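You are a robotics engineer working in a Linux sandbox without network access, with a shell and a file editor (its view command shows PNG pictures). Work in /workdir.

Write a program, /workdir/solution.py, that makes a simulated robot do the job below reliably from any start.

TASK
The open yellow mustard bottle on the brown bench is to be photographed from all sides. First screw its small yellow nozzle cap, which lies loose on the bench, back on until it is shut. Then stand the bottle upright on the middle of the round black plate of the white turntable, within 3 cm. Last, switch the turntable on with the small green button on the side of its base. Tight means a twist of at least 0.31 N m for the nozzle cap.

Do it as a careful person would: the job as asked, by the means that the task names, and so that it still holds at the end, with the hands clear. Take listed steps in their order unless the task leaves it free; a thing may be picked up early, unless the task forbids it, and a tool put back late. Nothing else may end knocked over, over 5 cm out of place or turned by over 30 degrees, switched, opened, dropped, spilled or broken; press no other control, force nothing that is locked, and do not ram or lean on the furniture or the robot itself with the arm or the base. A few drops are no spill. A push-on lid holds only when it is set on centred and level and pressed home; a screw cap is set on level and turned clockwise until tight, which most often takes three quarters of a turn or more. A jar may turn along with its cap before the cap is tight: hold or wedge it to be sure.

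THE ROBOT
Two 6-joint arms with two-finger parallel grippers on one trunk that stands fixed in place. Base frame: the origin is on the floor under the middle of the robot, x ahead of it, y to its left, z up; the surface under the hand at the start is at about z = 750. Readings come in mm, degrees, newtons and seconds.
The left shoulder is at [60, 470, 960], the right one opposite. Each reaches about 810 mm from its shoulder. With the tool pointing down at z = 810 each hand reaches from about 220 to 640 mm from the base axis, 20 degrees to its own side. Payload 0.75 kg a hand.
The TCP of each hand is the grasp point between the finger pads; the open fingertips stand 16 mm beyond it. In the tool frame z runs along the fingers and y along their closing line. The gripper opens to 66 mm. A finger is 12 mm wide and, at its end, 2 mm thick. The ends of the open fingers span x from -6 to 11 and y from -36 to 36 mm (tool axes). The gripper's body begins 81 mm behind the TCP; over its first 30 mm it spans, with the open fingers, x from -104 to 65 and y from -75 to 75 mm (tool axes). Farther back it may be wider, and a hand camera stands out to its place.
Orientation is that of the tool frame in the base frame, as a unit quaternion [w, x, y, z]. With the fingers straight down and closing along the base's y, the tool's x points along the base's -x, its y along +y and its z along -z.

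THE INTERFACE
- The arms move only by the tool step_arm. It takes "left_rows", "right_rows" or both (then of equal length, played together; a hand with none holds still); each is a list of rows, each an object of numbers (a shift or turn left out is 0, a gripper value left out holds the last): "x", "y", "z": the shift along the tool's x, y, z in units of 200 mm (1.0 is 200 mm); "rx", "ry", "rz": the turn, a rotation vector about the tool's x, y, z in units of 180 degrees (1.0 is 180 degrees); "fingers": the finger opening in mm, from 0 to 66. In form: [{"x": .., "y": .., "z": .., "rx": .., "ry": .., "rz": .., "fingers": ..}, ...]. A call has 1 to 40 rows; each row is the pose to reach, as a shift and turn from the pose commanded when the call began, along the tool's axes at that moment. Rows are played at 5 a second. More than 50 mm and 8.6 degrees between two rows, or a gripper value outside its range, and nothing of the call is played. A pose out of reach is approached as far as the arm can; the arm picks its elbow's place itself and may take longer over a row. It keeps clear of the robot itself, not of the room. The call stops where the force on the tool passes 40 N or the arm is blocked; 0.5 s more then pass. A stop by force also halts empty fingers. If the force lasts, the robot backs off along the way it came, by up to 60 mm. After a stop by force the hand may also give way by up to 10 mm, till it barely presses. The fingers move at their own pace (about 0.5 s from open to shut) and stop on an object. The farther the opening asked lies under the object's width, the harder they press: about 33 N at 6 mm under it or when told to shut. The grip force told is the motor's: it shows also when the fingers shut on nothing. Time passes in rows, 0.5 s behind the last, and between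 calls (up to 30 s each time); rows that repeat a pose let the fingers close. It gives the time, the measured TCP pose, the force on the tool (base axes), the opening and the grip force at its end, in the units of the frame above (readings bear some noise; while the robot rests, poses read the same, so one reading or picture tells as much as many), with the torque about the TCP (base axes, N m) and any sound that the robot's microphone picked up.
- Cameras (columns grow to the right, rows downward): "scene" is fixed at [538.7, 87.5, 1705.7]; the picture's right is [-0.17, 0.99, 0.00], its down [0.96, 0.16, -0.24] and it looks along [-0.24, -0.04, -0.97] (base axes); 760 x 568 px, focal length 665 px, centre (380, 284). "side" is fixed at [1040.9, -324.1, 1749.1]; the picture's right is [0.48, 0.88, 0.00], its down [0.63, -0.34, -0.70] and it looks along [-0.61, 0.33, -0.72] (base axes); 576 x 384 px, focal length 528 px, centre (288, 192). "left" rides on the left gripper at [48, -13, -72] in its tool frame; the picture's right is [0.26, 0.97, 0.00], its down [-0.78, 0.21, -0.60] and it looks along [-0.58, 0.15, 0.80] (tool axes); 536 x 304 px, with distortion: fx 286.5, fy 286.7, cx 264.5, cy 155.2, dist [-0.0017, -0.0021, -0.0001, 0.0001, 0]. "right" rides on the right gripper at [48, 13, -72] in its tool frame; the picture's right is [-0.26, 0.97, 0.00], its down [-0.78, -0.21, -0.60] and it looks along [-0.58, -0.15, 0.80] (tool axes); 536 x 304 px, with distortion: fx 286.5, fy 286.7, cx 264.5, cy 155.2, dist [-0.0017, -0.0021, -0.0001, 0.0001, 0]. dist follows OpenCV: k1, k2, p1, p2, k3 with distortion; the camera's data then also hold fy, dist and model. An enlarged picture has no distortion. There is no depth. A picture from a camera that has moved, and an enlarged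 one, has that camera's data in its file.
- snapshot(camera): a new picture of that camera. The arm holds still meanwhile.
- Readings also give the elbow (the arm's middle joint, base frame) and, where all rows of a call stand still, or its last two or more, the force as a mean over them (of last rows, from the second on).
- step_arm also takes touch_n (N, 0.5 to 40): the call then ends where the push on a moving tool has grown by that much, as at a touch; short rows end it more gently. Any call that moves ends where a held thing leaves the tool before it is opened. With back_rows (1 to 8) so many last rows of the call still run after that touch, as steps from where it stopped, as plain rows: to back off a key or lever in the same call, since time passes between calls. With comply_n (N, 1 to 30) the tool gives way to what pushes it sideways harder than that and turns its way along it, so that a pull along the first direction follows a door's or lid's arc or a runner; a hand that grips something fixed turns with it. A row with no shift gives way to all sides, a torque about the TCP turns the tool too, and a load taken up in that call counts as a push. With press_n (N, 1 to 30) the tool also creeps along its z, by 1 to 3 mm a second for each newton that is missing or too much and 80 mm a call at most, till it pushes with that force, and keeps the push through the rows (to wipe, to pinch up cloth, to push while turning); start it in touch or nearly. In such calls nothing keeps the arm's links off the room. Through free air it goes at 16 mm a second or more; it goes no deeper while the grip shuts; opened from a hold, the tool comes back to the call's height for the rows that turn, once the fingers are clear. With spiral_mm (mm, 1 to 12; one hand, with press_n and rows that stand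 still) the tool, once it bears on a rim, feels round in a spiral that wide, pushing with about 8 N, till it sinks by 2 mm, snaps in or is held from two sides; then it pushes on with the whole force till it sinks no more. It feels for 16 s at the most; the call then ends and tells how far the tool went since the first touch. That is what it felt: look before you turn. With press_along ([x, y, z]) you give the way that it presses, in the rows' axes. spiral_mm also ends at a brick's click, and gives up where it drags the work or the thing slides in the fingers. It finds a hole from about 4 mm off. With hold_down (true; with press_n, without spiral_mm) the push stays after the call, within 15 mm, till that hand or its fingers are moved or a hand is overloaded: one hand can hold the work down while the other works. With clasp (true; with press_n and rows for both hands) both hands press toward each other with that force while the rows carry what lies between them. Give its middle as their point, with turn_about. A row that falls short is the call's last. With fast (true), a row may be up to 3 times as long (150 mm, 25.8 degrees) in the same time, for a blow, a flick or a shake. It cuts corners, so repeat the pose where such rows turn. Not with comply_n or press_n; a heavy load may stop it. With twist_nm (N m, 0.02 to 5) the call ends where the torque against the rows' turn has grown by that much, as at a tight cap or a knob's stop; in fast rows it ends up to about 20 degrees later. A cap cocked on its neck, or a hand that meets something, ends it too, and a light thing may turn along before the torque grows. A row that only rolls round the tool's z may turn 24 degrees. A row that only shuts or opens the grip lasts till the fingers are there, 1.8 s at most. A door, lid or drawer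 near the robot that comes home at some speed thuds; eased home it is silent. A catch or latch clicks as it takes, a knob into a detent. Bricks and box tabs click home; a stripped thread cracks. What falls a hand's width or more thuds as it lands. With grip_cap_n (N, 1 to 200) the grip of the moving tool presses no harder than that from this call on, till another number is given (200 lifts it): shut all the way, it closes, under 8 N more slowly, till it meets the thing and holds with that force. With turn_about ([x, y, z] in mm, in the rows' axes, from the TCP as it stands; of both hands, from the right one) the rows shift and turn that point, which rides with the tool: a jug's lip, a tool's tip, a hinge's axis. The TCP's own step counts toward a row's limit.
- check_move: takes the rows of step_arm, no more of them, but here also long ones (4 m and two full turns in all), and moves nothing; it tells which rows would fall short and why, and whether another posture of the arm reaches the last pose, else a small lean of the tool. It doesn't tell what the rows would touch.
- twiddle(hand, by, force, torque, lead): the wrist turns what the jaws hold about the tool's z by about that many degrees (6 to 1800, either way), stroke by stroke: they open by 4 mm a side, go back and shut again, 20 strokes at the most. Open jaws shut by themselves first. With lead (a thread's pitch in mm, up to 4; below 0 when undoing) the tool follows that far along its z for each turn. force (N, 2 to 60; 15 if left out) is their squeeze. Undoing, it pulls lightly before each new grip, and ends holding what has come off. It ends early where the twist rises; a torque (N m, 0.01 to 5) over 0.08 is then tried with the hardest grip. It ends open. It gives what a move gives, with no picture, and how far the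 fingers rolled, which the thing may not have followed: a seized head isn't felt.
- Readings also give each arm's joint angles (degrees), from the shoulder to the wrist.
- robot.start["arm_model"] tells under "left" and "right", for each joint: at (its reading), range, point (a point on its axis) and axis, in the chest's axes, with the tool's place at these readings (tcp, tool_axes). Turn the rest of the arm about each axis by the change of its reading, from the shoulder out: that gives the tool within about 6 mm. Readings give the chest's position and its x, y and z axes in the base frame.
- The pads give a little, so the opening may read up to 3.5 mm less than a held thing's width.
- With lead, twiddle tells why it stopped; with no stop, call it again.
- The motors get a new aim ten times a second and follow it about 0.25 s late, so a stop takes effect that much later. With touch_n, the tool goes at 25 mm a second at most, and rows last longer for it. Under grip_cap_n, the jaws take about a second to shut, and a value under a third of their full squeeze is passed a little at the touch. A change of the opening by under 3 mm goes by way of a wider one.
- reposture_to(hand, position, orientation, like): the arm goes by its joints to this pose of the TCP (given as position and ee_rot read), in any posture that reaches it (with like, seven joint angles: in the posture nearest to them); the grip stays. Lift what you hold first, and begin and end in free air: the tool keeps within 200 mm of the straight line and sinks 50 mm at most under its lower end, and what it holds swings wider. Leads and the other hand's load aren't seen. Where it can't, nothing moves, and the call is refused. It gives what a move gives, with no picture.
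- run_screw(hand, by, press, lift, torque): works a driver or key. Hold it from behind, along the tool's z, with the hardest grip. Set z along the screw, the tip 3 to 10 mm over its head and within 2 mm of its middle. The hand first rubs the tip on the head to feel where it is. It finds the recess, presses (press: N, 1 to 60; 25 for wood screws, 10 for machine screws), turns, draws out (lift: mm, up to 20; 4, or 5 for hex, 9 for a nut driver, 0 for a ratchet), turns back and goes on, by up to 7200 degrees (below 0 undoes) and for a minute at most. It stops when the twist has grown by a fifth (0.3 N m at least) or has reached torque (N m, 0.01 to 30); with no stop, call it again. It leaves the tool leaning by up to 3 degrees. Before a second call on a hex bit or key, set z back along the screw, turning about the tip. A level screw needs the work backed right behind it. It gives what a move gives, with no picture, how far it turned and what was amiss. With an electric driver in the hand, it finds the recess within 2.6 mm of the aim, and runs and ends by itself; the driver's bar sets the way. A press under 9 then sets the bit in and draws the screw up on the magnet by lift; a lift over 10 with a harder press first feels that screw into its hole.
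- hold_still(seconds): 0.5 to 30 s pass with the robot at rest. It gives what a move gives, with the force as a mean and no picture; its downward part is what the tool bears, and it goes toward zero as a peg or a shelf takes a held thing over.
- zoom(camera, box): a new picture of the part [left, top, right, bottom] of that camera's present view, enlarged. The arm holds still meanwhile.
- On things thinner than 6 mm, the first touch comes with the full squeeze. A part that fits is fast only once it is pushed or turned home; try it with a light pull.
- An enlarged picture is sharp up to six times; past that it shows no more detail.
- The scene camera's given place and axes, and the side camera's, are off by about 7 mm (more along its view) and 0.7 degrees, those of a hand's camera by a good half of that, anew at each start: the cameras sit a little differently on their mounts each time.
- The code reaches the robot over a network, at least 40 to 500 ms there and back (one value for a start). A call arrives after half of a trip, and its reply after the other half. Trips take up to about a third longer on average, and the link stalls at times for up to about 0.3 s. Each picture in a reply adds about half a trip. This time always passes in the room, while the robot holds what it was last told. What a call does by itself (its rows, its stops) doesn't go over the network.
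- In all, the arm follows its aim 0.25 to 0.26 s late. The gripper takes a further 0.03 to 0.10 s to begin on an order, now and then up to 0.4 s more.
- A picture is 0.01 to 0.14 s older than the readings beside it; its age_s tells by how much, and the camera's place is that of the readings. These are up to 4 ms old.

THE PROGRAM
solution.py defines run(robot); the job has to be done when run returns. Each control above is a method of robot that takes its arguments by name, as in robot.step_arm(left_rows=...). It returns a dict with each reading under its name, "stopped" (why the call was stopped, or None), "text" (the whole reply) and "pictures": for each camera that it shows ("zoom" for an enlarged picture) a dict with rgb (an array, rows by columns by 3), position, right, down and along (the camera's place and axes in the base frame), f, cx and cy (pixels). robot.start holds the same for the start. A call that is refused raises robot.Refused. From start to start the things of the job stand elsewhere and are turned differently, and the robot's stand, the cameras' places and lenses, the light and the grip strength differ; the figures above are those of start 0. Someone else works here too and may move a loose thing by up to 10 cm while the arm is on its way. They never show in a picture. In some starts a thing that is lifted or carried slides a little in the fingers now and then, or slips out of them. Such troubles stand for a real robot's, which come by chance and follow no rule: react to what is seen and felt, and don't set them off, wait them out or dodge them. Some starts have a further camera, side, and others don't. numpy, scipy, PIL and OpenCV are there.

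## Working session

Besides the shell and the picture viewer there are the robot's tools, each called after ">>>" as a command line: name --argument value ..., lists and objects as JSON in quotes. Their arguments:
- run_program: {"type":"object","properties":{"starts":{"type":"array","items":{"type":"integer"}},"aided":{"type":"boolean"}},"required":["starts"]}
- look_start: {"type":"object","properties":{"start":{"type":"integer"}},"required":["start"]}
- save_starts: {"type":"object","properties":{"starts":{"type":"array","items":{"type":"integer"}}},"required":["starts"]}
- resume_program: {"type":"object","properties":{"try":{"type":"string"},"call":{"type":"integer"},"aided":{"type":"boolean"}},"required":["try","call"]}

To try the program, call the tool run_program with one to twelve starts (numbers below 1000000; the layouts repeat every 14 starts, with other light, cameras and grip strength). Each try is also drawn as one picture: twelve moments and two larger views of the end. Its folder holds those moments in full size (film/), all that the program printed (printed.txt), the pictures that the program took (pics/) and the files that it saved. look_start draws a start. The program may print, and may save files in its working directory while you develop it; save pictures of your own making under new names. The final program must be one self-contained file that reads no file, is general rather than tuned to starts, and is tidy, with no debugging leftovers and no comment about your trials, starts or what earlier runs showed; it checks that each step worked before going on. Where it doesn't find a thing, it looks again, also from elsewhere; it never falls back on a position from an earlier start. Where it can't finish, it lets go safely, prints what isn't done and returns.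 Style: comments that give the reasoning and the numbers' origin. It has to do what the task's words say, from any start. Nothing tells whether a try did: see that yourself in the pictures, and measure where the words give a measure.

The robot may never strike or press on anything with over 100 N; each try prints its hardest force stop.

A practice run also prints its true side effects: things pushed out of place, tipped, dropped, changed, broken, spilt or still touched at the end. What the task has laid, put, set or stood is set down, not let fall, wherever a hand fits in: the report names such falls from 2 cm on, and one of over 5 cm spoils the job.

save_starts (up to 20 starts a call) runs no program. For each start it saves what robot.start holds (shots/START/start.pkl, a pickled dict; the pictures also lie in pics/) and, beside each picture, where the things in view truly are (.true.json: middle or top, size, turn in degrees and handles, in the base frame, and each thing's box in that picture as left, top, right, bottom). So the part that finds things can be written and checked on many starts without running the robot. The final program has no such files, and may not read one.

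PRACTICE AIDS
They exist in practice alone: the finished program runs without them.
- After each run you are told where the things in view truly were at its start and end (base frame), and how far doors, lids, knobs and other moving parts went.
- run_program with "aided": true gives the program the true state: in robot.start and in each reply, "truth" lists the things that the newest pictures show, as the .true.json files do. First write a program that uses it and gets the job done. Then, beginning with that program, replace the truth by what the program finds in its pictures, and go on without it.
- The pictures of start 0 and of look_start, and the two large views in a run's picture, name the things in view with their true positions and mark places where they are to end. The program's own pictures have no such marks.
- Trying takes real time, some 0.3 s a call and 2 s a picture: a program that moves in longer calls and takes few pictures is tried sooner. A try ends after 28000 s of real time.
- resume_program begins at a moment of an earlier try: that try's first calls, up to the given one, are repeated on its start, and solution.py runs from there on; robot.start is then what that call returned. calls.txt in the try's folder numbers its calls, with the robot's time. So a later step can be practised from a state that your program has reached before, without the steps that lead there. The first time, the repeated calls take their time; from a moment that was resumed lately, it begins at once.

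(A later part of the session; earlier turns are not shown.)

View /workdir/runs/056_start240/film.png

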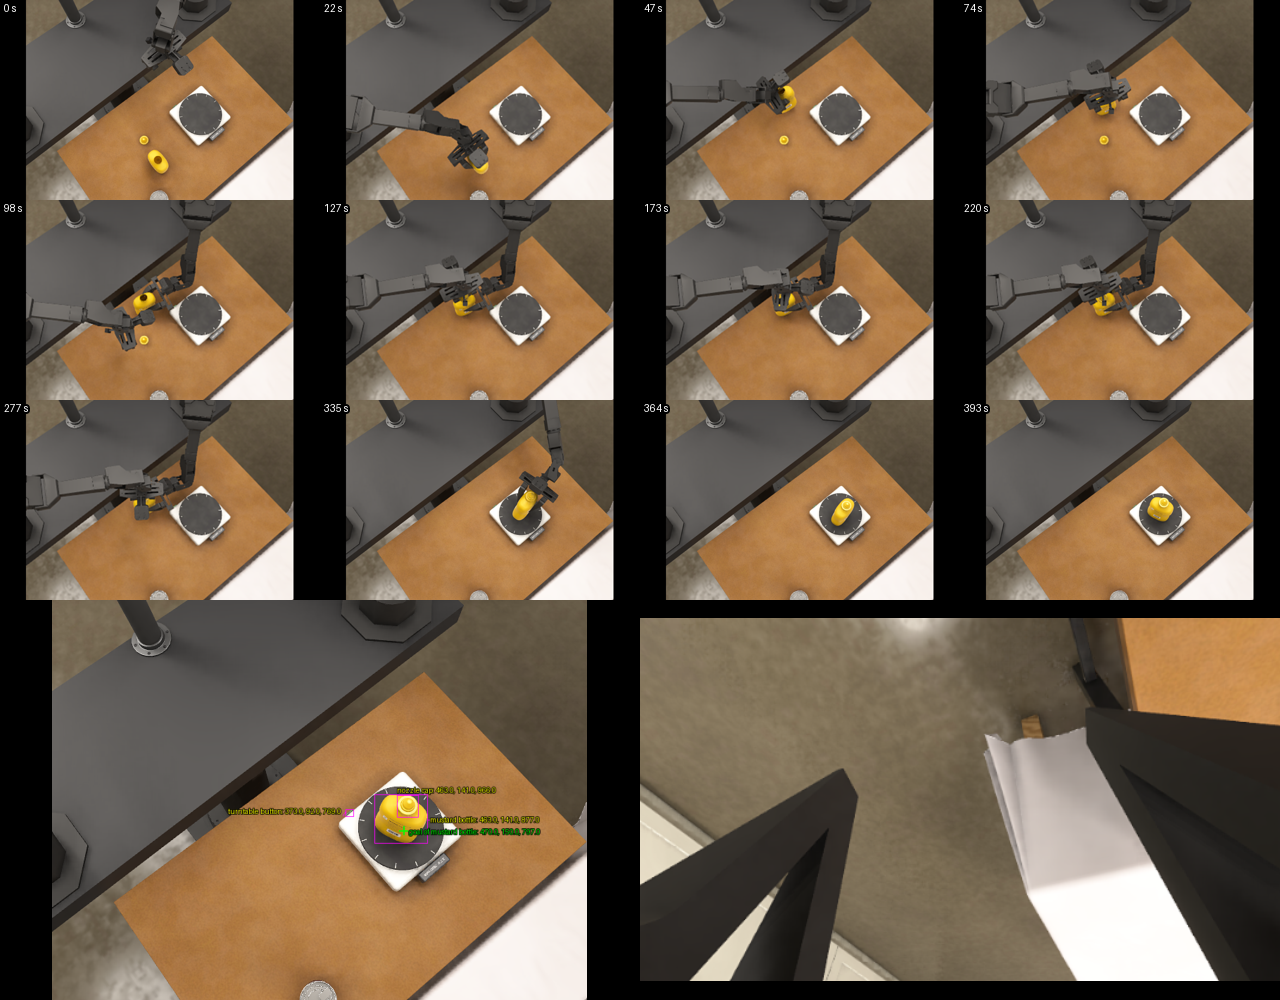

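```bash
cd /workdir && ls runs/056_start240 && cat runs/056_start240/printed.txt && head -c 6000 runs/056_start240/calls.txt
```

```text
calls.txt
film
film.png
pics
printed.txt
solution.py
Setback: the right arm did not get where it was sent.
1 1.5 s reposture_to
2 1.5 s snapshot
3 3.9 s reposture_to
4 4.0 s snapshot
5 4.2 s snapshot
6 9.4 s reposture_to
7 11.3 s step_arm
8 11.4 s snapshot
9 12.9 s step_arm
10 12.9 s snapshot
11 14.2 s step_arm
12 14.3 s snapshot
13 15.8 s step_arm
14 15.8 s snapshot
15 17.3 s step_arm
16 19.2 s step_arm
17 20.6 s step_arm
18 20.7 s snapshot
19 22.1 s step_arm
20 22.2 s snapshot
21 23.6 s step_arm
22 23.7 s snapshot
23 25.3 s step_arm
24 25.4 s snapshot
25 27.0 s step_arm
26 27.1 s snapshot
27 28.8 s step_arm
28 28.9 s snapshot
29 30.5 s step_arm
30 30.6 s snapshot
31 32.0 s step_arm
32 32.1 s snapshot
33 33.8 s step_arm
34 33.8 s snapshot
35 35.5 s step_arm
36 35.5 s snapshot
37 36.8 s step_arm
38 37.9 s step_arm
39 39.1 s step_arm
40 40.2 s step_arm
41 41.4 s step_arm
42 42.5 s step_arm
43 43.7 s step_arm
44 44.9 s step_arm
45 46.0 s step_arm
46 47.2 s step_arm
47 48.3 s step_arm
48 49.5 s step_arm
49 50.6 s step_arm
50 51.8 s step_arm
51 52.9 s step_arm
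52 54.1 s step_arm
53 55.2 s step_arm
54 56.4 s step_arm
55 57.5 s step_arm
56 58.7 s step_arm
57 60.3 s step_arm
58 61.8 s step_arm
59 64.0 s step_arm
60 66.0 s step_arm
61 68.0 s reposture_to
62 68.0 s snapshot
63 70.7 s reposture_to
64 72.2 s step_arm
65 72.3 s snapshot
66 73.6 s step_arm
67 73.6 s snapshot
68 74.9 s step_arm
69 75.0 s snapshot
70 77.3 s step_arm
71 79.6 s reposture_to
72 83.6 s reposture_to
73 85.8 s step_arm
74 85.8 s snapshot
75 87.1 s step_arm
76 87.2 s snapshot
77 88.5 s step_arm
78 88.5 s snapshot
79 90.0 s step_arm
80 90.1 s snapshot
81 91.8 s step_arm
82 93.3 s step_arm
83 94.5 s step_arm
84 96.4 s reposture_to
85 98.3 s step_arm
86 98.4 s snapshot
87 100.0 s step_arm
88 100.1 s snapshot
89 101.8 s step_arm
90 101.9 s snapshot
91 103.4 s step_arm
92 103.5 s snapshot
93 105.2 s step_arm
94 105.2 s snapshot
95 107.0 s step_arm
96 107.0 s snapshot
97 111.3 s step_arm
98 111.4 s snapshot
99 116.2 s step_arm
100 116.9 s step_arm
101 117.0 s snapshot
102 119.7 s step_arm
103 119.8 s snapshot
104 121.3 s step_arm
105 121.4 s snapshot
106 122.9 s step_arm
107 123.0 s snapshot
108 124.3 s step_arm
109 124.4 s snapshot
110 125.8 s step_arm
111 125.8 s snapshot
112 127.3 s step_arm
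113 128.5 s step_arm
114 129.6 s step_arm
115 129.7 s snapshot
116 144.5 s step_arm
117 144.5 s snapshot
118 149.7 s step_arm
119 154.3 s step_arm
120 158.8 s step_arm
121 163.4 s step_arm
122 168.0 s step_arm
123 172.6 s step_arm
124 177.5 s step_arm
125 182.3 s step_arm
126 186.8 s step_arm
127 191.4 s step_arm
128 196.0 s step_arm
129 200.6 s step_arm
130 205.2 s step_arm
131 208.5 s step_arm
132 210.1 s step_arm
133 212.1 s step_arm
134 216.6 s step_arm
135 220.2 s step_arm
136 220.2 s snapshot
137 221.6 s step_arm
138 221.6 s snapshot
139 223.0 s step_arm
140 223.1 s snapshot
141 224.8 s step_arm
142 226.0 s step_arm
143 230.5 s step_arm
144 235.1 s step_arm
145 239.7 s step_arm
146 244.2 s step_arm
147 248.8 s step_arm
148 253.3 s step_arm
149 257.9 s step_arm
150 262.4 s step_arm
151 267.0 s step_arm
152 272.4 s step_arm
153 273.1 s step_arm
154 273.9 s step_arm
155 274.7 s step_arm
156 275.4 s step_arm
157 276.2 s step_arm
158 276.9 s step_arm
159 277.7 s step_arm
160 278.4 s step_arm
161 279.2 s step_arm
162 280.0 s step_arm
163 280.7 s step_arm
164 281.5 s step_arm
165 282.2 s step_arm
166 283.0 s step_arm
167 283.7 s step_arm
168 285.1 s step_arm
169 286.6 s step_arm
170 290.0 s step_arm
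171 290.8 s step_arm
172 292.1 s step_arm
173 293.7 s step_arm
174 295.9 s step_arm
175 298.0 s step_arm
176 298.8 s step_arm
177 299.9 s step_arm
178 300.7 s step_arm
179 303.7 s reposture_to
180 307.9 s reposture_to
181 307.9 s snapshot
182 310.3 s reposture_to
183 312.2 s step_arm
184 312.3 s snapshot
185 313.7 s step_arm
186 313.8 s snapshot
187 315.1 s step_arm
188 315.2 s snapshot
189 316.7 s step_arm
190 316.8 s snapshot
191 318.5 s step_arm
192 320.1 s step_arm
193 321.4 s step_arm
194 321.5 s snapshot
195 323.0 s step_arm
196 323.0 s snapshot
197 324.5 s step_arm
198 324.6 s snapshot
199 326.2 s step_arm
200 326.3 s snapshot
201 328.0 s step_arm
202 328.1 s snapshot
203 329.8 s step_arm
204 329.8 s snapshot
205 331.5 s step_arm
206 331.6 s snapshot
207 333.3 s step_arm
208 333.3 s snapshot
209 335.0 s step_arm
210 335.0 s snapshot
211 335.2 s snapshot
212 336.6 s step_arm
213 337.7 s step_arm
214 338.9 s step_arm
215 340.1 s step_arm
216 341.2 s step_arm
217 342.4 s step_arm
218 343.5 s step_arm
219 344.7 s step_arm
220 345.8 s step_arm
221 347.0 s step_arm
222 348.2 s step_arm
223 349.3 s step_arm
224 351.1 s step_arm
225 353.1 s step_arm
226 355.2 s step_arm
227 357.0 s step_arm
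228 358.9 s reposture_to
229 358.9 s snapshot
230 360.9 s hold_still
231 360.9 s snapshot
232 364.3 s hold_still
233 364.4 s snapshot
234 367.1 s reposture_to
235 369.3 s step_arm
236 369.4 s snapshot
237 371.0 s step_arm
238 371.1 s snapshot
239 372.6 s step_arm
240 372.6 s snapshot
241 374.5 s step_arm
242 375.7 s step_arm
243 376.8 s step_arm
244 378.0 s step_arm
245 379.1 s step_arm
246 380.3 s step_arm
247 381.6 s step_arm
248 382.7 s step_arm
249 384.3 s step_arm
250 386.4 s step_arm
251 388.2 s step_arm
252 390.5 s reposture_to
253 390.6 s snapshot
254 392.5 s hold_still
255 392.6 s snapshot
```

```bash
cd /workdir && sed -n 1,420p solution.py
```

```text
"""Screw the nozzle cap on the mustard bottle, stand the bottle on the turntable and switch the turntable on.

The job is a loop: park the hands, survey the bench from afar, take the one step that is due.

1. If the two hands cannot both get at the bottle where it stands, one of them moves it to where they can.
2. The left hand holds the bottle down on the bench while the right sets the cap on and screws it tight.
3. One hand stands the bottle on the middle of the plate.
4. One hand presses the green button. The job ends when the bottle is seen to go round.

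A step that goes wrong raises Setback: loads are set down, the hands withdraw and the loop looks again.
Things are located by fitting their outlines, roughly by a fixed camera and finely by that of the hand that goes for them.

Units are mm, degrees, N and N m. A pose is a position and a rotation matrix, in the base frame unless said otherwise.
"""

from collections import Counter
from contextlib import suppress
from functools import cached_property
from itertools import product

import cv2
import numpy as np
from scipy.optimize import least_squares
from scipy.spatial.transform import Rotation

# ---------------------------------------------------------------- frames

UP = np.array([0.0, 0.0, 1.0])
BENCH_Z = 750.0  # as given with the robot


def turn(axis, degrees):
    """Rotation matrix about the x (0), y (1) or z (2) axis."""
    c, s = np.cos(np.radians(degrees)), np.sin(np.radians(degrees))
    i, j = (axis + 1) % 3, (axis + 2) % 3
    m = np.eye(3)
    m[i, i], m[i, j], m[j, i], m[j, j] = c, -s, s, c
    return m


def from_rotvec(degrees):
    return Rotation.from_rotvec(degrees, degrees=True).as_matrix()


def to_rotvec(matrix):
    return Rotation.from_matrix(matrix).as_rotvec(degrees=True)


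def between(axes, other):
    """The angle between two orientations."""
    return np.linalg.norm(to_rotvec(axes @ other.T))


def swing(a, b):
    """The smallest rotation that takes direction a to direction b."""
    axis = np.cross(a, b)
    sine = np.linalg.norm(axis)
    return from_rotvec(axis / max(sine, 1e-12) * np.degrees(np.arctan2(sine, np.dot(a, b))))


def path(start, end, step, degrees, least=1):
    """The poses along the straight way from one pose to another, at most that many mm and degrees apart."""
    shift, twist = end[0] - start[0], to_rotvec(end[1] @ start[1].T)
    count = max(least, int(np.ceil(max(np.linalg.norm(shift) / step, np.linalg.norm(twist) / degrees))))
    return [(start[0] + share * shift, from_rotvec(share * twist) @ start[1]) for share in np.arange(1, count + 1) / count]


def wrap(degrees, period=360.0):
    """The same angle, nearest to zero."""
    return (degrees + period / 2) % period - period / 2


def bearing(vector):
    """The heading of a vector: its angle from x toward y."""
    return np.degrees(np.arctan2(vector[1], vector[0]))


def level(heading):
    """Horizontal unit vector of that heading."""
    return turn(2, heading)[:, 0]


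def tool_axes(heading, pitch):
    """Tool pointing `pitch` below level along `heading`, closing sideways, camera underneath."""
    return turn(2, heading) @ turn(1, pitch - 90) @ np.diag([-1.0, 1.0, -1.0])


# ---------------------------------------------------------------- arm kinematics

# Shoulders, link lengths and the upper arm's crank are those of robot.start["arm_model"].
SHOULDER = {"left": np.array([60.0, 470.0, 960.0]), "right": np.array([60.0, -470.0, 960.0])}
SENSE = {"left": -1.0, "right": 1.0}  # the left arm's base and rolls count the other way round
UPPER_ARM, FOREARM, HAND, CRANK = 305.9, 300.0, 199.7, 11.23
FLANGE = np.array([[0.0, 0.0, 1.0], [0.0, 1.0, 0.0], [-1.0, 0.0, 0.0]])  # the tool's axes in those of the last link


def forward(hand, q):
    """TCP pose for the joints base, shoulder, elbow, forearm roll, wrist pitch, wrist roll."""
    base = turn(2, SENSE[hand] * q[0])
    elbow = SHOULDER[hand] + UPPER_ARM * (base @ turn(1, q[1] + CRANK - 90))[:, 0]
    forearm = base @ turn(1, q[1] + q[2] - 90)
    axes = forearm @ turn(0, SENSE[hand] * q[3]) @ turn(1, q[4]) @ turn(0, SENSE[hand] * q[5]) @ FLANGE
    return elbow + FOREARM * forearm[:, 0] + HAND * axes[:, 2], axes


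def postures(hand, position, axes):
    """The joints for a TCP pose with the wrist pitched either way; out of reach the elbow comes out straight."""
    wrist = position - HAND * axes[:, 2] - SHOULDER[hand]
    bend = np.arccos(np.clip((wrist @ wrist - UPPER_ARM**2 - FOREARM**2) / (2 * UPPER_ARM * FOREARM), -1, 1))
    rise = np.arctan2(wrist[2], np.hypot(*wrist[:2]))
    rise += np.arctan2(FOREARM * np.sin(bend), UPPER_ARM + FOREARM * np.cos(bend))
    heading, shoulder, elbow = bearing(wrist), 90 - CRANK - np.degrees(rise), np.degrees(bend) + CRANK
    m = (turn(2, heading) @ turn(1, shoulder + elbow - 90)).T @ axes @ FLANGE.T
    roll, spin = bearing([-m[2, 0], m[1, 0]]), bearing([m[0, 2], m[0, 1]])
    pitch = np.degrees(np.arccos(np.clip(m[0, 0], -1, 1)))
    s = SENSE[hand]
    return [np.array([s * heading, shoulder, elbow, s * wrap(roll + flip), sign * pitch, s * wrap(spin + flip)])
            for flip, sign in ((0, 1), (180, -1))]


def inverse(hand, position, axes, near=np.zeros(6)):
    """The posture whose forearm roll is nearest to that of `near`."""
    return min(postures(hand, position, axes), key=lambda q: abs(q[3] - near[3]))


def alike(hand, pose, joints):
    """The posture whose wrist is pitched the same way as in these joints."""
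    return postures(hand, *pose)[int(joints[4] < 0)]


# ---------------------------------------------------------------- moving an arm

# Friction lets each joint rest anywhere in a band round its command. These are the bands' half widths in
# degrees, found by reversing one joint at a time; the shoulder's is worth 9 mm of height at the hand.
HALF_BAND = np.array([0.18, 1.0, 0.5, 0.15, 0.3, 0.15])
SAG = np.array([0.0, -1.0, -0.3, 0.0, 0.0, 0.0])  # the bands' middles, as command minus reading
LOAD_BAND, LOAD_SAG = np.outer((0.4, -1.1), np.eye(6)[1])  # what the full bottle adds to the two at the shoulder
PAD_X = 3.0  # the fingertips' pads span tool x from -1 to 9


class Setback(Exception):
    """A step did not work; the hands withdraw and the job goes on from a fresh look."""


class Session:
    """The robot and its newest readings."""

    def __init__(self, robot):
        self.robot = robot
        self.readings = robot.start
        self.casts = {camera: colour_cast(picture) for camera, picture in robot.start["pictures"].items()}

    def call(self, control, **arguments):
        try:
            reply = getattr(self.robot, control)(**arguments)
        except self.robot.Refused as refusal:
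            raise Setback(f"{control} was refused: {refusal}") from refusal
        if "left_position" in reply:
            self.readings = reply
        return reply

    def heard(self, sound):
        return sound in self.readings["text"]

    def view(self, camera, shift=(0.0, 0.0, 0.0)):
        return View(self.call("snapshot", camera=camera)["pictures"][camera], self.casts[camera], shift)


class Arm:
    """One arm, moved to poses as its motors read them, with the joints' friction allowed for."""

    def __init__(self, session, hand):
        self.session, self.hand = session, hand
        self.command = self.pose
        self.sag, self.band, self.loaded = SAG, HALF_BAND, False

    def read(self, name):
        return self.session.readings[f"{self.hand}_{name}"]

    @property
    def pose(self):
        w, x, y, z = self.read("ee_rot")
        return np.array(self.read("position")), Rotation.from_quat([x, y, z, w]).as_matrix()

    @property
    def joints(self):
        """The six joints at the pose read; the third of the seven angles that the robot tells is always zero."""
        return inverse(self.hand, *self.pose, near=np.delete(self.read("joint angles"), 2))

    @property
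    def lag(self):
        """Each joint's command less its reading."""
        q = self.joints
        return wrap(inverse(self.hand, *self.command, near=q) - q)

    def play(self, poses, fingers=None, **options):
        """Command these poses as rows; returns why the call was stopped, or None."""
        steps = [self.command]
        for pose in poses:
            steps += path(steps[-1], pose, 48, 8.3)  # just within a row's limits
        for first in range(1, len(steps), 20):  # 20 rows turn less than the 180 degrees that a rotation vector holds
            origin, axes = self.command
            rows = []
            for position, orientation in steps[first:first + 20]:
                shift, twist = axes.T @ (position - origin) / 200, to_rotvec(axes.T @ orientation) / 180
                rows.append(dict(zip(("x", "y", "z", "rx", "ry", "rz"), map(float, (*shift, *twist)))))
                if fingers is not None:
                    rows[-1]["fingers"] = float(fingers)
            stopped = self.session.call("step_arm", **{f"{self.hand}_rows": rows}, **options)["stopped"]
            if stopped:
                self.command = self.pose
                return stopped
            self.command = (position, orientation)
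        return None

    def move(self, position, axes, step=30.0, free=True, **options):
        """Go in a straight line, `step` mm a row, each joint's command led by its friction band.

        `free` is false where the load drags on the bench, for then the joints' lag tells nothing of their friction.
        """
        q = before = self.joints
        side = np.clip((self.lag - self.sag) / self.band, -1, 1)
        poses = []
        for pose in path(self.pose, (position, axes), step, 5, least=2):
            ahead = inverse(self.hand, *pose, q)
            side = np.clip(side + wrap(ahead - q) / self.band, -1, 1)
            q = ahead
            poses.append(forward(self.hand, q + self.sag + side * self.band))
        stopped = self.play(poses + poses[-1:], **options)
        if free and not stopped:
            self.learn(before)
        return stopped

    def learn(self, before):
        """A joint that has just slid rests at its band's edge, which tells where the band lies."""
        q, lag = self.joints, self.lag
        moved = wrap(q - before)
        sag = np.where(abs(moved) > 1.0, lag - np.sign(moved) * self.band, self.sag)
        self.sag = np.clip(sag, lag - 1.3 * self.band, lag + 1.3 * self.band)
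        if abs(q[4]) < 15:  # with the wrist straight its two rolls cannot be told apart
            self.sag[[3, 5]] = 0.0

    def bear(self, loaded):
        """Reckon with the bottle's weight from now on, or no longer."""
        self.sag = self.sag + (loaded - self.loaded) * LOAD_SAG
        self.band, self.loaded = HALF_BAND + loaded * LOAD_BAND, loaded

    def nudge(self, shift, twist=(0.0, 0.0, 0.0), **options):
        """Shift and turn the command itself (base axes): small steps that do not jerk a stuck joint loose."""
        origin, axes = self.command
        poses = path(self.command, (origin + shift, from_rotvec(twist) @ axes), 6, 3, least=2)
        return self.play(poses + poses[-1:], **options)

    def roll(self, degrees, step, **options):
        """Turn clockwise, as the hand looks, about the line through the middle of the pads, `step` degrees a row."""
        origin, axes = self.command
        count = int(np.ceil(abs(degrees) / step))
        turned = [axes @ turn(2, degrees * row / count) for row in range(1, count + 1)]
        return self.play([(origin + PAD_X * (axes - new)[:, 0], new) for new in turned], **options)

    def relax(self):
        """Command the middle of every joint's band, so the arm neither pushes nor moves when it lets go."""
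        goal, goal_axes = forward(self.hand, self.joints + self.sag)
        return self.nudge(goal - self.command[0], to_rotvec(goal_axes @ self.command[1].T))

    def repose(self, position, axes, joints):
        """Swing to a pose in free air, in the posture of these joints; returns why it did not get there, or None."""
        x, y, z, w = Rotation.from_matrix(axes).as_quat()
        like, before = np.insert(joints, 2, 0.0), self.joints
        try:
            stopped = self.session.call("reposture_to", hand=self.hand, position=[float(v) for v in position],
                                        orientation=[float(v) for v in (w, x, y, z)], like=[float(v) for v in like])["stopped"]
        except Setback as refusal:
            return f"{refusal}; nothing moved"
        if not stopped:
            self.command = np.array(position, float), axes
            self.learn(before)
        elif "nothing moved" not in stopped:
            self.command = self.pose
        return stopped

    def fingers(self, opening, **options):
        """Set the opening and wait for it; returns the opening reached."""
        self.play([self.command] * 4, fingers=opening, **options)
        return self.read("opening")


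# ---------------------------------------------------------------- pictures

def colour_cast(picture):
    """By what factor the camera's red over green, and its green over blue, exceed the usual."""
    rgb = cv2.GaussianBlur(np.asarray(picture["rgb"], np.float32), (0, 0), 1.5) + 0.5
    light = rgb.max(-1)
    red, _, blue = rgb[(light > 15) & (light < 240) & (rgb.min(-1) > 0.55 * light)].T
    # Of the nearly grey things the bluest tenth counts, for light off the bench reddens the others; it usually gives 1.035.
    return np.clip(np.sqrt(np.percentile(red / blue, 10)) / 1.035, 0.87, 1.15) if len(red) else 1.0


class View:
    """A picture, freed of that colour cast, with its camera; pixel (0, 0) covers the square from 0 to 1."""

    def __init__(self, picture, cast=1.0, shift=(0.0, 0.0, 0.0)):
        # The correction fades out toward 255, so that overexposed white stays white.
        rgb = np.dstack([np.interp(channel, (0, 180, 255), (0, 180 * cast**power, 255))
                         for power, channel in enumerate(np.moveaxis(picture["rgb"], -1, 0))]).astype(np.float32)
        # A camera's white lies anywhere from 200 to 255; the brightest red is made 255, so that glare always looks the same.
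        self.rgb = rgb * np.float32(255 / max(np.percentile(cv2.GaussianBlur(rgb[..., 0], (0, 0), 1.5), 99.9), 170))
        self.size = np.array(self.rgb.shape[1::-1])
        self.axes = np.stack([picture["right"], picture["down"], picture["along"]], axis=1).astype(float)
        self.origin = np.asarray(picture["position"], float) + shift
        self.f = np.array([picture["f"], picture.get("fy", picture["f"])], float)
        self.centre = np.array([picture["cx"], picture["cy"]], float)
        self.k1, self.k2 = picture["dist"][:2] if picture.get("dist") is not None else (0.0, 0.0)

    def stretch(self, flat):
        """The lens's radial distortion, held still beyond the picture's corners."""
        r2 = np.minimum((flat**2).sum(-1, keepdims=True), 2.0)
        return 1 + self.k1 * r2 + self.k2 * r2**2

    def project(self, points):
        local = (points - self.origin) @ self.axes
        flat = local[..., :2] / np.maximum(local[..., 2:], 1.0)
        return self.centre + self.f * flat * self.stretch(flat)

    def rays(self, pixels):
        flat = (np.asarray(pixels, float) - self.centre) / self.f
        flat = flat / self.stretch(flat / self.stretch(flat))
        rays = np.concatenate([flat, np.ones_like(flat[..., :1])], axis=-1) @ self.axes.T
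        return rays / np.linalg.norm(rays, axis=-1, keepdims=True)

    def at_height(self, pixels, z):
        """Where the pixels' rays meet the level plane at that height."""
        rays = self.rays(pixels)
        return self.origin + rays * (z - self.origin[2]) / np.minimum(rays[..., 2:], -1e-3)

    def scale(self, point):
        """Pixels per mm at that point."""
        return self.f[0] / max((point - self.origin) @ self.axes[:, 2], 1.0)

    def shows(self, points, margin=0.0):
        pixels = self.project(points)
        return ((pixels > margin) & (pixels < self.size - margin)).all(-1)

    @cached_property
    def yellow(self):
        """The mask of the yellow plastic."""
        red, green, blue = cv2.GaussianBlur(self.rgb, (0, 0), 0.7).transpose(2, 0, 1)
        # The hue is 0 for red and 1 for pure yellow: 0.7 to 0.85 on the plastic and 0.45 to 0.6 on the bench.
        hue, strong = (green - blue) / np.maximum(red - blue, 1), (red - blue) / np.maximum(red, 1)
        sure = (red > 0.95 * green) & (red > 45) & (strong > 0.5) & ((hue - 0.5) * strong > 0.14)
        # In shade the plastic's hue sinks to 0.58, but its colour is then stronger than the bench's ever is.
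        sure |= (red > 45) & (strong > 0.84) & (abs(hue - 0.65) < 0.12)
        # Overexposed it pales toward white: the red stops rising, anywhere from 225 on, and the green catches up.
        sure |= (red > 225) & (green > np.minimum(0.965 * red, 235)) & (green - (red + blue) / 2 > 17)
        unclipped = sure & (red < 250)
        usual, light = (np.median(hue[unclipped]), np.median(red[unclipped])) if unclipped.sum() > 30 else (0.8, 200)
        # A sheen pales it but keeps its hue; such pixels count where they join on to sure ones.
        likely = hue < np.where(red < 205, usual + 0.15, 1.06)
        likely &= (strong > np.interp(red / light, (0.6, 1.1), (0.55, 0.25))) & (red > 0.45 * light)
        # Where the red is clipped every hue reads higher, the bench's too.
        least = np.where(red < 250, np.clip(usual - 0.12, 0.54, 0.68), np.clip(usual - 0.05, 0.66, 0.75))
        for stricter in (0.0, 0.06, 0.12):
            either = (sure | (likely & (hue > least + stricter))).astype(np.uint8)
            count, labels = cv2.connectedComponents(cv2.morphologyEx(either, cv2.MORPH_OPEN, np.ones((3, 3))))
            mask = (np.bincount(labels[sure & (labels > 0)], minlength=count) > 20)[labels].astype(np.uint8)
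            if mask.sum() <= 2.2 * sure.sum():  # a sheen doubles it at the most; any more and it has run out over the bench
                break
        # White is glare on the plastic in narrow gaps of the mask, and wherever the mask makes up most of its border.
        white = (red > 225) & (green > 222)
        white[[0, -1]] = white[:, [0, -1]] = mask[[0, -1]] = mask[:, [0, -1]] = 0  # the frame counts as border too
        count, labels = cv2.connectedComponents((white & (mask == 0)).astype(np.uint8))
        border = (cv2.dilate(labels.astype(np.float32), np.ones((5, 5))) * (labels == 0)).astype(int).ravel()
        glare = np.bincount(border, mask.ravel(), count) > 0.5 * np.bincount(border, minlength=count)
        mask |= white & (glare[labels] | cv2.morphologyEx(mask, cv2.MORPH_CLOSE, np.ones((13, 13))))
        cv2.drawContours(mask, blobs(mask, 30), -1, 1, cv2.FILLED)  # over label and mouth
        return mask


def sample(image, pixels):
    """The image's values at these places, which must have two or three axes."""
    places = np.asarray(pixels, np.float32).reshape(len(pixels), -1, 2) - 0.5
    values = cv2.remap(image, places, None, cv2.INTER_LINEAR, borderMode=cv2.BORDER_REPLICATE)
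    return values.reshape(np.shape(pixels)[:-1] + image.shape[2:])


def blobs(mask, least):
    """The outer contours of the mask's parts of at least that area, largest first."""
    found = cv2.findContours(mask, cv2.RETR_EXTERNAL, cv2.CHAIN_APPROX_NONE)[0]
    return sorted((c for c in found if cv2.contourArea(c) >= least), key=cv2.contourArea, reverse=True)


def outline(view, contour, count=160):
    """Points on a yellow blob's own edge, to a fraction of a pixel; not where a finger or the frame cuts it."""
    ring = contour[:, 0].astype(float) + 0.5
    tangent = np.roll(ring, -3, axis=0) - np.roll(ring, 3, axis=0)
    outward = tangent[:, ::-1] * [-1, 1] / np.maximum(np.linalg.norm(tangent, axis=1, keepdims=True), 1e-6)
    pick = np.unique(np.linspace(0, len(ring) - 1, count).astype(int))
    ring, outward = ring[pick], outward[pick]
    steps = np.linspace(-3.5, 4.5, 33)
    across = ring[:, None] + steps[:, None] * outward[:, None]
    colours = sample(view.rgb, across)
    # Green over red and blue tells yellow from brown, red over blue yellow from a green wall, blue over red glare
    # from brown. The clearest of the three is used.
    mixes = np.moveaxis(colours @ np.array([[-0.5, 0.25, -0.2], [1.0, 0.0, 0.0], [-0.5, -0.25, 0.2]]), -1, 0)
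    contrast = mixes[..., :6].mean(-1) - mixes[..., -6:].mean(-1)
    profile = mixes[contrast.argmax(0), np.arange(len(ring))]
    inside, outside = profile[:, :6].mean(1), profile[:, -6:].mean(1)
    share = np.clip((profile - outside[:, None]) / np.maximum(inside - outside, 1.0)[:, None], 0, 1)
    points = ring + (steps[0] + (share.sum(1) - 0.5) * (steps[1] - steps[0]))[:, None] * outward
    light = colours[:, [0, -4]].max(-1)
    free = light[:, 1] > 0.3 * light[:, 0]  # the black fingers are mostly under a third as bright as the plastic
    return points[free & (inside - outside > 10) & ((ring > 4) & (ring < view.size - 4)).all(1)]


# ---------------------------------------------------------------- shapes

class Solid:
    """A union of upright parts, each given as rows of height, half length, half width and squareness."""

    def __init__(self, *parts):
```

```bash
cd /workdir && sed -n 420,800p solution.py
```

```text
    def __init__(self, *parts):
        self.parts = [np.array(part, float).T for part in parts]
        self.height = max(part[0, -1] for part in self.parts)
        self.radius = np.hypot(self.height / 2, max(part[1].max() for part in self.parts))

    def middle(self, pose):
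        return pose[0] + pose[1][:, 2] * self.height / 2

    @cached_property
    def filling(self):
        """Points scattered evenly through the solid."""
        points = np.random.default_rng(0).uniform(-1, 1, (3000, 3)) * self.radius + UP * self.height / 2
        return points[self.distance(points) < -1]

    def distance(self, points):
        """Roughly the distance outside the surface; zero exactly on it."""
        x, y, z = abs(points[..., 0]) + 1e-6, abs(points[..., 1]) + 1e-6, points[..., 2]
        radius, nearest = np.hypot(x, y), np.inf
        for heights, *columns in self.parts:
            length, width, power = (np.interp(z, heights, column) for column in columns)
            side = radius * (1 - ((x / length) ** power + (y / width) ** power) ** (-1 / power))
            nearest = np.minimum(nearest, np.maximum(side, np.maximum(heights[0] - z, z - heights[-1])))
        return nearest

    def graze(self, pose, origin, rays):
        """By what angle (radians) each ray passes outside the solid; below zero it goes through it."""
        start, rays = (origin - pose[0]) @ pose[1], rays @ pose[1]
        depth, span = rays @ (UP * self.height / 2 - start), self.radius
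        for count in (33, 9, 7):
            depths = depth[:, None] + np.linspace(-span, span, count)
            distance = self.distance(start + depths[..., None] * rays[:, None])
            depth, span = depths[np.arange(len(rays)), distance.argmin(1)], 2 * span / (count - 1)
        return distance.min(1) / np.maximum(depth, 40.0)


class Toppled(Solid):
    """A solid tipped over toward x by that angle, about the point `pivot` of its axis, which ends up at half its new height."""

    def __init__(self, solid, degrees, pivot, height):
        self.solid, self.axes, self.pivot = solid, turn(1, degrees), pivot
        self.height, self.radius = height, solid.height - pivot

    def distance(self, points):
        return self.solid.distance((points - UP * self.height / 2) @ self.axes + UP * self.pivot)


def round_part(*rows):
    """A part of a Solid from rows of height and radius."""
    return [(z, radius, radius, 2.0) for z, radius in rows]


def moved(pose, change, height):
    """The pose shifted by change[:3] and turned by change[3:] about its axis' point at that height."""
    axes = from_rotvec(change[3:]) @ pose[1]
    return pose[0] + change[:3] + height * (pose[1][:, 2] - axes[:, 2]), axes


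def robust_fit(misses, doubt, scales, inner=1.0):
    """Gauss-Newton on misses (px) with a Cauchy loss of falling scale, held to zero by a prior of spread `doubt`.

    Misses below zero are judged on `inner` times that scale.
    """
    x, prior = np.zeros(len(doubt)), 1 / np.asarray(doubt, float) ** 2
    for scale in scales:
        miss = misses(x)
        slope = np.stack([(misses(x + step) - miss) / 0.1 for step in 0.1 * np.eye(len(x))], axis=1)
        # Neighbouring edge points err together, so each counts as a tenth of a measurement.
        weight = 0.1 / (scale**2 + (miss / np.where(miss < 0, inner, 1.0)) ** 2)
        x -= np.linalg.solve(slope.T @ (slope * weight[:, None]) + np.diag(prior), slope.T @ (weight * miss) + prior * x)
    return x


def misfit(view, points, solid, pose):
    """How unevenly, in pixels, the solid's outline misses the points; blur alone would widen or narrow it evenly."""
    return np.clip(view.f[0] * solid.graze(pose, view.origin, view.rays(points)), -2.5, 2.5).std()


def fit_outline(view, points, *things, coarse=12.0):
    """Poses at which the things' joint silhouette runs through the points, and the share of these that it meets.

    Each thing is a solid, a guess of its pose and the doubt of that guess (3 in mm, 3 in degrees). `coarse` is how
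    many mm the guessed outline may be off.
    """
    rays = view.rays(points)

    def poses(changes):
        return [moved(guess, change, solid.height / 2) for (solid, guess, _), change in zip(things, changes.reshape(-1, 6))]

    def misses(changes):
        angles = [solid.graze(pose, view.origin, rays) for (solid, _, _), pose in zip(things, poses(changes))]
        return view.f[0] * np.min(angles, axis=0)

    # Labels, glare and fingers only ever bite into the outline, so points inside it are trusted less.
    solid, guess, _ = things[-1]
    per_mm = view.scale(solid.middle(guess))
    scales = np.maximum(per_mm * np.r_[np.geomspace(coarse, 0.4, 10), 0.4, 0.4], 0.6)
    changes = robust_fit(misses, np.concatenate([doubt for _, _, doubt in things]), scales, inner=0.6)
    return poses(changes), np.mean(abs(misses(changes)) < 2.5 * scales[-1])


# ---------------------------------------------------------------- the things of the job

# Both shapes were fitted to the things' outlines in pictures from all sides; z counts from the foot.
BOTTLE = Solid([(0, 42.4, 23.3, 2.86), (3, 44.3, 25.3, 2.86), (8, 45.3, 26.1, 2.86), (16, 45.6, 26.4, 2.86),
                (28, 45.3, 26.4, 2.86), (42, 43.7, 25.4, 2.86), (56, 41.9, 24.6, 2.86), (70, 41.6, 24.4, 2.87),
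                (84, 43.3, 24.9, 2.87), (98, 45.1, 26.3, 2.81), (110, 44.6, 26.3, 2.76), (120, 43.3, 25.9, 2.72),
                (128, 40.9, 24.3, 2.72), (135, 36.8, 21.8, 2.72), (141, 29.1, 19.2, 2.33), (146, 22.0, 17.6, 2.0),
                (149, 18.0, 16.7, 2.0)], round_part((100, 15.4), (160, 15.4)))
CAP = Solid(round_part((0, 18.3), (10.8, 18.5), (11.8, 18.3)), round_part((10, 12.5), (16.5, 12.5)),
            round_part((10, 10.0), (20, 10.0), (23, 9.3), (26, 7.9), (29, 6.4), (33, 4.5), (34, 3.8)))
SEAT_DEPTH, SHUT_DEPTH = 5.0, 8.0  # how far the cap reaches down over the neck, set on and shut, as the hand camera sees it
SHUT_BOTTLE = Solid(*(part.T for part in BOTTLE.parts), *(part.T + (BOTTLE.height - SHUT_DEPTH, 0, 0, 0) for part in CAP.parts))
SKIRT = 6.0  # the height of the middle of the cap's skirt, where the fingers take it
FALLEN_CAP = Toppled(CAP, 123.0, SKIRT, 37.0)  # on its skirt's edge and its nozzle's tip, as follows from the shape

# The turntable's own measures: its plate on top of a square white base, 190 mm a side.
PLATE_Z, PLATE_RADIUS, BASE_Z = BENCH_Z + 47, 88.0, BENCH_Z + 36
BUTTON = np.array([-99.0, -58.0, -28.0])  # the middle of the button's face from that of the plate, x into the face
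BUTTON_WIDTH, BUTTON_HEIGHT = 19.5, 15.0


def spread(across, height, lean, spin):
    """A pose's doubt: mm sideways and in height, degrees of lean and about the upright."""
    return np.array([across, across, height, lean, lean, spin], float)


def standing(place, heading=0.0, z=BENCH_Z):
    """The pose of a thing that stands upright there."""
    return np.array([place[0], place[1], z]), turn(2, heading)


def area(view, contour, z):
    """A blob's area in square mm, were it at that height."""
    return cv2.contourArea(contour) / view.scale(view.at_height(contour[:, 0].mean(0), z)) ** 2


def yellow_share(view, solid, pose):
    """How much of the solid's silhouette is yellow, of what is in the picture and not behind something black."""
    points = pose[0] + solid.filling @ pose[1].T
    pixels = view.project(points[view.shows(points)])
    if len(pixels) < 10:
        return 0.0
    mask = view.yellow.copy()
    for blob in blobs(mask, 30):  # label and glare count as bottle
        cv2.fillConvexPoly(mask, cv2.convexHull(blob), 1)
    yellow, light = sample(mask, pixels) > 0, sample(view.rgb, pixels).max(-1)
    seen = yellow | (light > 0.45 * np.median(light[yellow])) if yellow.any() else ~yellow
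    return float(yellow[seen].mean())


def warm_share(view, solid, pose):
    """How much of the solid's silhouette may be yellow plastic in any light, from brown shade to sheen."""
    pixels = (np.indices((40, 24)).reshape(2, -1).T + 0.5) * view.size / (40, 24)
    red, green, blue = sample(view.rgb, pixels).T
    warm = ((blue < 0.62 * red) & (green < 1.05 * red)) | ((red > 235) & (blue < 0.9 * red))
    inside = solid.graze(pose, view.origin, view.rays(pixels)) < -0.05
    return (warm & inside).sum() / max(inside.sum(), 1)


def onto(view, solid, pose, blob):
    """The pose shifted across the view until as much of the solid as is in the picture lies on the blob."""
    moments = cv2.moments(blob)
    ray = view.rays(np.array([moments["m10"], moments["m01"]]) / moments["m00"] + 0.5)
    for _ in range(4):
        points = pose[0] + solid.filling @ pose[1].T
        shown = view.shows(points)
        middle = points[shown].mean(0) if shown.any() else points.mean(0)
        pose = pose[0] + view.origin + ray * np.linalg.norm(middle - view.origin) - middle, pose[1]
    return pose


def find_near(view, solid, guess, doubt):
    """The pose of a yellow thing near `guess`, or of the likeliest blob elsewhere, or None.

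    A true fit meets well over half of the outline and is yellow nearly all over; the limits leave room for glare.
    """
    size, found = (solid.radius * view.scale(solid.middle(guess))) ** 2, []
    for blob in blobs(view.yellow, 0.15 * size)[:3]:
        points = outline(view, blob)
        if len(points) < 25:
            continue
        for start in (guess, onto(view, solid, guess, blob)):
            (pose,), share = fit_outline(view, points, (solid, start, doubt), coarse=solid.radius / 7)
            sound = pose[1][2, 2] > np.cos(np.radians(15)) and abs(pose[0][2] - guess[0][2]) < 50
            if sound and share > 0.4 and yellow_share(view, solid, pose) > 0.7:
                # The bottle's round end, cut by the frame, fits the cap as well as the cap does; the nearer fit is believed.
                found.append((share - 0.1 * np.linalg.norm((pose[0] - guess[0]) / doubt[:3]), pose))
    return max(found, key=lambda fit: fit[0])[1] if found else None


def find_button(view, guess):
    """The pose of the green button's face, x pointing into it, near `guess`, or None. Its width tells its distance."""
    across, down = np.meshgrid(np.arange(-130, 130, 0.25), np.arange(60, -60, -0.25))
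    plane = guess[0] + np.dstack([0 * across, across, down]) @ guess[1].T
    red, green, blue = cv2.GaussianBlur(sample(view.rgb, view.project(plane)), (0, 0), 1.5).transpose(2, 0, 1) + 1
    # By the light's colour it has 1.2 to 1.5 times as much green as red or blue, and the base round it two thirds of that.
    greenness = view.shows(plane, 2) * green / np.maximum(red, blue)
    mask = greenness > np.clip(0.82 * cv2.GaussianBlur(greenness, (0, 0), 10).max(), 1.02, 1.2)
    for blob in blobs(mask.astype(np.uint8), 120 / 0.25**2):
        corners = cv2.boxPoints(cv2.minAreaRect(blob))
        low = corners[np.argsort(corners[:, 1])[2:]]  # the lower edge is the face's own; over the upper one its top shows
        width, area = np.linalg.norm(low[0] - low[1]) / 4, cv2.contourArea(blob) / 16
        # It is a nearly square block that fills its box; its width here errs as much as the guess's distance, by up to half.
        if 14 < width < 30 and 0.65 < area / width**2 < 1.1 and cv2.contourArea(blob) > 0.85 * cv2.contourArea(corners):
            edge = sample(plane.astype(np.float32), low.mean(0)[None] + 0.5)[0]
            return view.origin + (edge - view.origin) * BUTTON_WIDTH / width + BUTTON_HEIGHT / 2 * UP, guess[1]
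    return None


# ---------------------------------------------------------------- the hand cameras' mounts

def mount_error(views):
    """How far a hand camera truly sits from its given place, from the open fingers' edges; the views are in tool axes.

    Before a dark background the struts inside a finger can pass for its edges, so it takes more than one background.
    """
    # A fingertip's edges as a line of corners, measured in hand camera pictures: far side, end, near side.
    corners = np.array([(-5.1, 33, -9), (-0.8, 33, 16), (9.1, 33, 16), (9.0, 35, 16), (14.4, 39, -4)])
    points, outward = [], []
    for side, first in product((-1, 1), (0, 1, 3)):
        ends = corners[first:first + 2] * (1, side, 1)
        points.append(ends[0] + np.linspace(0.15, 0.85, 10)[:, None] * (ends[1] - ends[0]))
        along = side * np.diff(views[0].project(ends), axis=0)[0]
        outward.append(np.tile(along[::-1] * (1, -1) / np.linalg.norm(along), (10, 1)))
    points, outward, error = np.concatenate(points), np.concatenate(outward), np.zeros(3)
    lights = [np.log(cv2.GaussianBlur(view.rgb.max(-1), (0, 0), 1.0) + 10) for view in views]
    for step, count, reach in ((1.2, 12, 3.0), (0.3, 6, 1.5)):  # out to 14 mm, over three times the stated error
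        errors = error + step * (np.indices([2 * count + 1] * 3).reshape(3, -1).T - count)
        pixels = views[0].project(points - errors[:, None])
        contrasts = [sample(light, pixels + reach * outward) - sample(light, pixels - reach * outward) for light in lights]
        error = errors[np.clip(contrasts, -0.2, 0.5).mean((0, 2)).argmax()]
    return error


# ---------------------------------------------------------------- the bench from above

CELL = 2.0  # mm, about a pixel of a fixed camera
# From the robot's platform to beyond the hands' reach.
GRID = np.stack(np.meshgrid(np.arange(180, 800, CELL), np.arange(-560, 560, CELL), indexing="ij"), axis=-1)


def from_above(view, z):
    """The picture laid out on the level plane at that height, and where it has any content."""
    points = np.dstack([GRID, np.full(GRID.shape[:2], z)])
    return sample(view.rgb, view.project(points)), view.shows(points)


def disc(radius):
    size = 2 * int(radius / CELL) + 1
    return cv2.getStructuringElement(cv2.MORPH_ELLIPSE, (size, size))


def ring_points(centre, radius, z, count=72):
    """Points on level circles, by angle and radius."""
    angles = np.linspace(0, 2 * np.pi, count, endpoint=False)[:, None]
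    radius = np.atleast_1d(radius)
    return np.stack([centre[0] + radius * np.cos(angles), centre[1] + radius * np.sin(angles), z + 0 * radius * angles], axis=-1)


def turntable_at(view, centre):
    """The pose of the plate's top, its x across one of the base's sides, if there is a turntable about there."""
    # The plate's edge is where the picture brightens most along each spoke; half the spokes must agree on one circle.
    radii = PLATE_RADIUS + np.arange(-12, 12.1, 0.5)
    rays = ring_points(centre, radii, PLATE_Z)
    rise = np.gradient(cv2.GaussianBlur(np.log(sample(view.rgb[..., 0], view.project(rays)) + 10), (7, 1), 0), axis=1)
    edge = rays[np.arange(len(rays)), rise.argmax(1), :2]
    fit = least_squares(lambda c: np.linalg.norm(edge - c[:2], axis=1) - c[2], [*centre, PLATE_RADIUS], loss="cauchy")
    if np.mean(abs(fit.fun) < 3) < 0.5 or abs(fit.x[2] - PLATE_RADIUS) > 7:
        return None
    # The base's corners are the only things round the plate that are bright in blue, at every 90 degrees.
    blue = sample(view.rgb[..., 2], view.project(ring_points(fit.x, np.arange(102, 122, 3.0), BASE_Z, 180))).mean(1)
    waves = np.fft.fft(blue)
    if abs(waves[4]) < 0.12 * abs(waves[0]):
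        return None
    return standing(fit.x, wrap(-np.degrees(np.angle(waves[4])) / 4 - 45, 90), PLATE_Z)


def find_turntable(view):
    """The turntable at one of the likeliest dark discs, or None."""
    rgb, seen = from_above(view, PLATE_Z)
    # The plate is dark and both the base and the bench are bright in red.
    distance = np.hypot(*(np.indices((101, 101)) - 50)) * CELL
    inner, outer = abs(distance - PLATE_RADIUS + 12) < 4, abs(distance - PLATE_RADIUS - 7) < 4
    response = seen * cv2.filter2D(np.log(rgb[..., 0] + 10), -1, outer / outer.sum() - inner / inner.sum())
    for _ in range(6):  # the robot's own round feet and joints are dark discs too
        centre = GRID[np.unravel_index(response.argmax(), seen.shape)]
        plate = turntable_at(view, centre)
        if plate is not None:
            return plate
        response[np.linalg.norm(GRID - centre, axis=-1) < 40] = 0
    return None


def find_bench(view):
    """The bench's outline (a convex contour in mm) and the spots of it that something hides."""
    rgb, seen = from_above(view, BENCH_Z)
    red, green, blue = cv2.GaussianBlur(rgb, (0, 0), 1.0).transpose(2, 0, 1) + 1
    # Wood has 0.6 to 0.8 as much green as red and under 0.6 as much blue; floor, robot and white cloth have more blue.
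    brown = seen & (green > 0.5 * red) & (green < 0.87 * red) & (blue < 0.66 * red) & (red > 40)
    if brown.any():  # in warm light the floor passes for brown too, but the bench is most of it
        brown &= blue / red < np.percentile((blue / red)[brown], 35) + 0.11
    parts = blobs(cv2.morphologyEx(brown.astype(np.uint8), cv2.MORPH_OPEN, disc(10)), 20000 / CELL**2)
    if not parts:
        return None, np.empty((0, 2))
    hull = cv2.convexHull(np.concatenate(parts))
    inside = cv2.erode(cv2.fillConvexPoly(np.zeros(seen.shape, np.uint8), hull, 1), disc(8)) > 0
    other = cv2.morphologyEx((inside & seen & ~brown).astype(np.uint8), cv2.MORPH_OPEN, disc(8))
    return (GRID[0, 0] + CELL * hull[:, 0, ::-1]).astype(np.float32), GRID[::6, ::6][other[::6, ::6] > 0]


def yellow_parts(view, mask, least, z):
    """The mask's blobs of at least that many square mm that lie over the bench's part of the room."""
    places = [(blob, view.at_height(blob[:, 0].mean(0) + 0.5, z)) for blob in blobs(mask, 30)]
    return [(blob, place) for blob, place in places
            if (place[:2] > GRID[0, 0]).all() and (place[:2] < GRID[-1, -1]).all() and area(view, blob, z) > least]


def find_bottle(view, solid, plate):
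    """The pose of the bottle standing upright on the bench or on the plate, or None."""
    # From above it covers 4300 square mm, from any other side more.
    for blob, _ in yellow_parts(view, view.yellow, 2500, BENCH_Z + 95)[:3]:
        points, pixel = outline(view, blob), blob[:, 0].mean(0) + 0.5
        on_plate = np.linalg.norm((view.at_height(pixel, PLATE_Z + 95) - plate[0])[:2]) < PLATE_RADIUS
        floor = PLATE_Z if on_plate else BENCH_Z
        if len(points) < 30:
            continue
        place = view.at_height(pixel, floor + 95)
        for height, lean in ((0.1, 0.5), (10, 4)):  # as a fixed camera errs, and as one on a hand does
            fits = [fit_outline(view, points, (solid, standing(place, heading, floor), spread(30, height, lean, 30)))
                    for heading in (0, 60, 120)]
            (pose,), share = max(fits, key=lambda fit: fit[1])
            if share > 0.5 and yellow_share(view, solid, pose) > 0.7:
                return standing(pose[0], heading_of(pose), floor)
    return None


def without(view, mask, solid, pose, margin):
    """The mask less the solid's silhouette, widened by that many mm."""
    pixels = np.stack([columns, rows], axis=1) + 0.5
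    covered = view.f[0] * solid.graze(pose, view.origin, view.rays(pixels)) < margin * view.scale(solid.middle(pose))
    mask = mask.copy()
    mask[rows[covered], columns[covered]] = 0
    return cv2.morphologyEx(mask, cv2.MORPH_OPEN, np.ones((3, 3), np.uint8))


def fit_cap(view, points, shape, guess):
    """The misfit of the cap in that shape, the share of the points that its outline meets, and its pose."""
    (pose,), share = fit_outline(view, points, (shape, guess, spread(10, 0.1, 0.5, 10)), coarse=5)
    return misfit(view, points, shape, pose), share, pose


def find_cap(view, solid, bottle):
    """The shape and pose of the cap, upright or fallen over, on the bench beside that bottle; else two Nones."""
    mask = without(view, view.yellow, solid, bottle, 3.0)
    # From above it covers 1075 square mm, from the side 820.
    for blob, place in yellow_parts(view, mask, 450, BENCH_Z + 12):
        points = outline(view, blob)
        if area(view, blob, BENCH_Z + 12) > 1800 or len(points) < 16:
            continue
        shape, fit = CAP, fit_cap(view, points, CAP, standing(place))
        # Upright it fits to 0.35 px. From some sides the two shapes look much alike, so the fallen one has to fit far better.
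        if fit[0] > 0.45:
            fits = [fit_cap(view, points, FALLEN_CAP, standing(place, heading)) for heading in range(0, 360, 20)]
            fallen = min(fits, key=lambda other: other[0])
            if 1.8 * fallen[0] < fit[0]:
                shape, fit = FALLEN_CAP, fallen
        if fit[1] > 0.5:
            return shape, fit[2]
    return None, None


# ---------------------------------------------------------------- planning

# The joints' ranges of the arm model, the elbow's from where the arm is straight.
RANGES = np.array([(-175, 175), (-104, 70), (CRANK, 178), (-175, 175), (-105, 126), (-175, 175)], float)
# The open hand as balls (tool x, y, z, radius): fingers, rail, camera, the bracket on its back, wrist.
HAND_BALLS = np.array([(4, 35, 10, 6), (4, -35, 10, 6), (4, 41, -20, 12), (4, -41, -20, 12), (4, 46, -52, 20),
                       (4, -46, -52, 20), (0, 56, -96, 23), (0, -56, -96, 23), (0, 0, -100, 30), (52, 0, -72, 22),
                       (-55, 0, -100, 22), (-92, 0, -105, 24), (0, 0, -150, 38), (0, 0, -200, 42)], float)
BOTTLE_BALLS = np.array([(x, 0, z, 27) for x in (-19, 19) for z in (22, 70, 115)], float)
```

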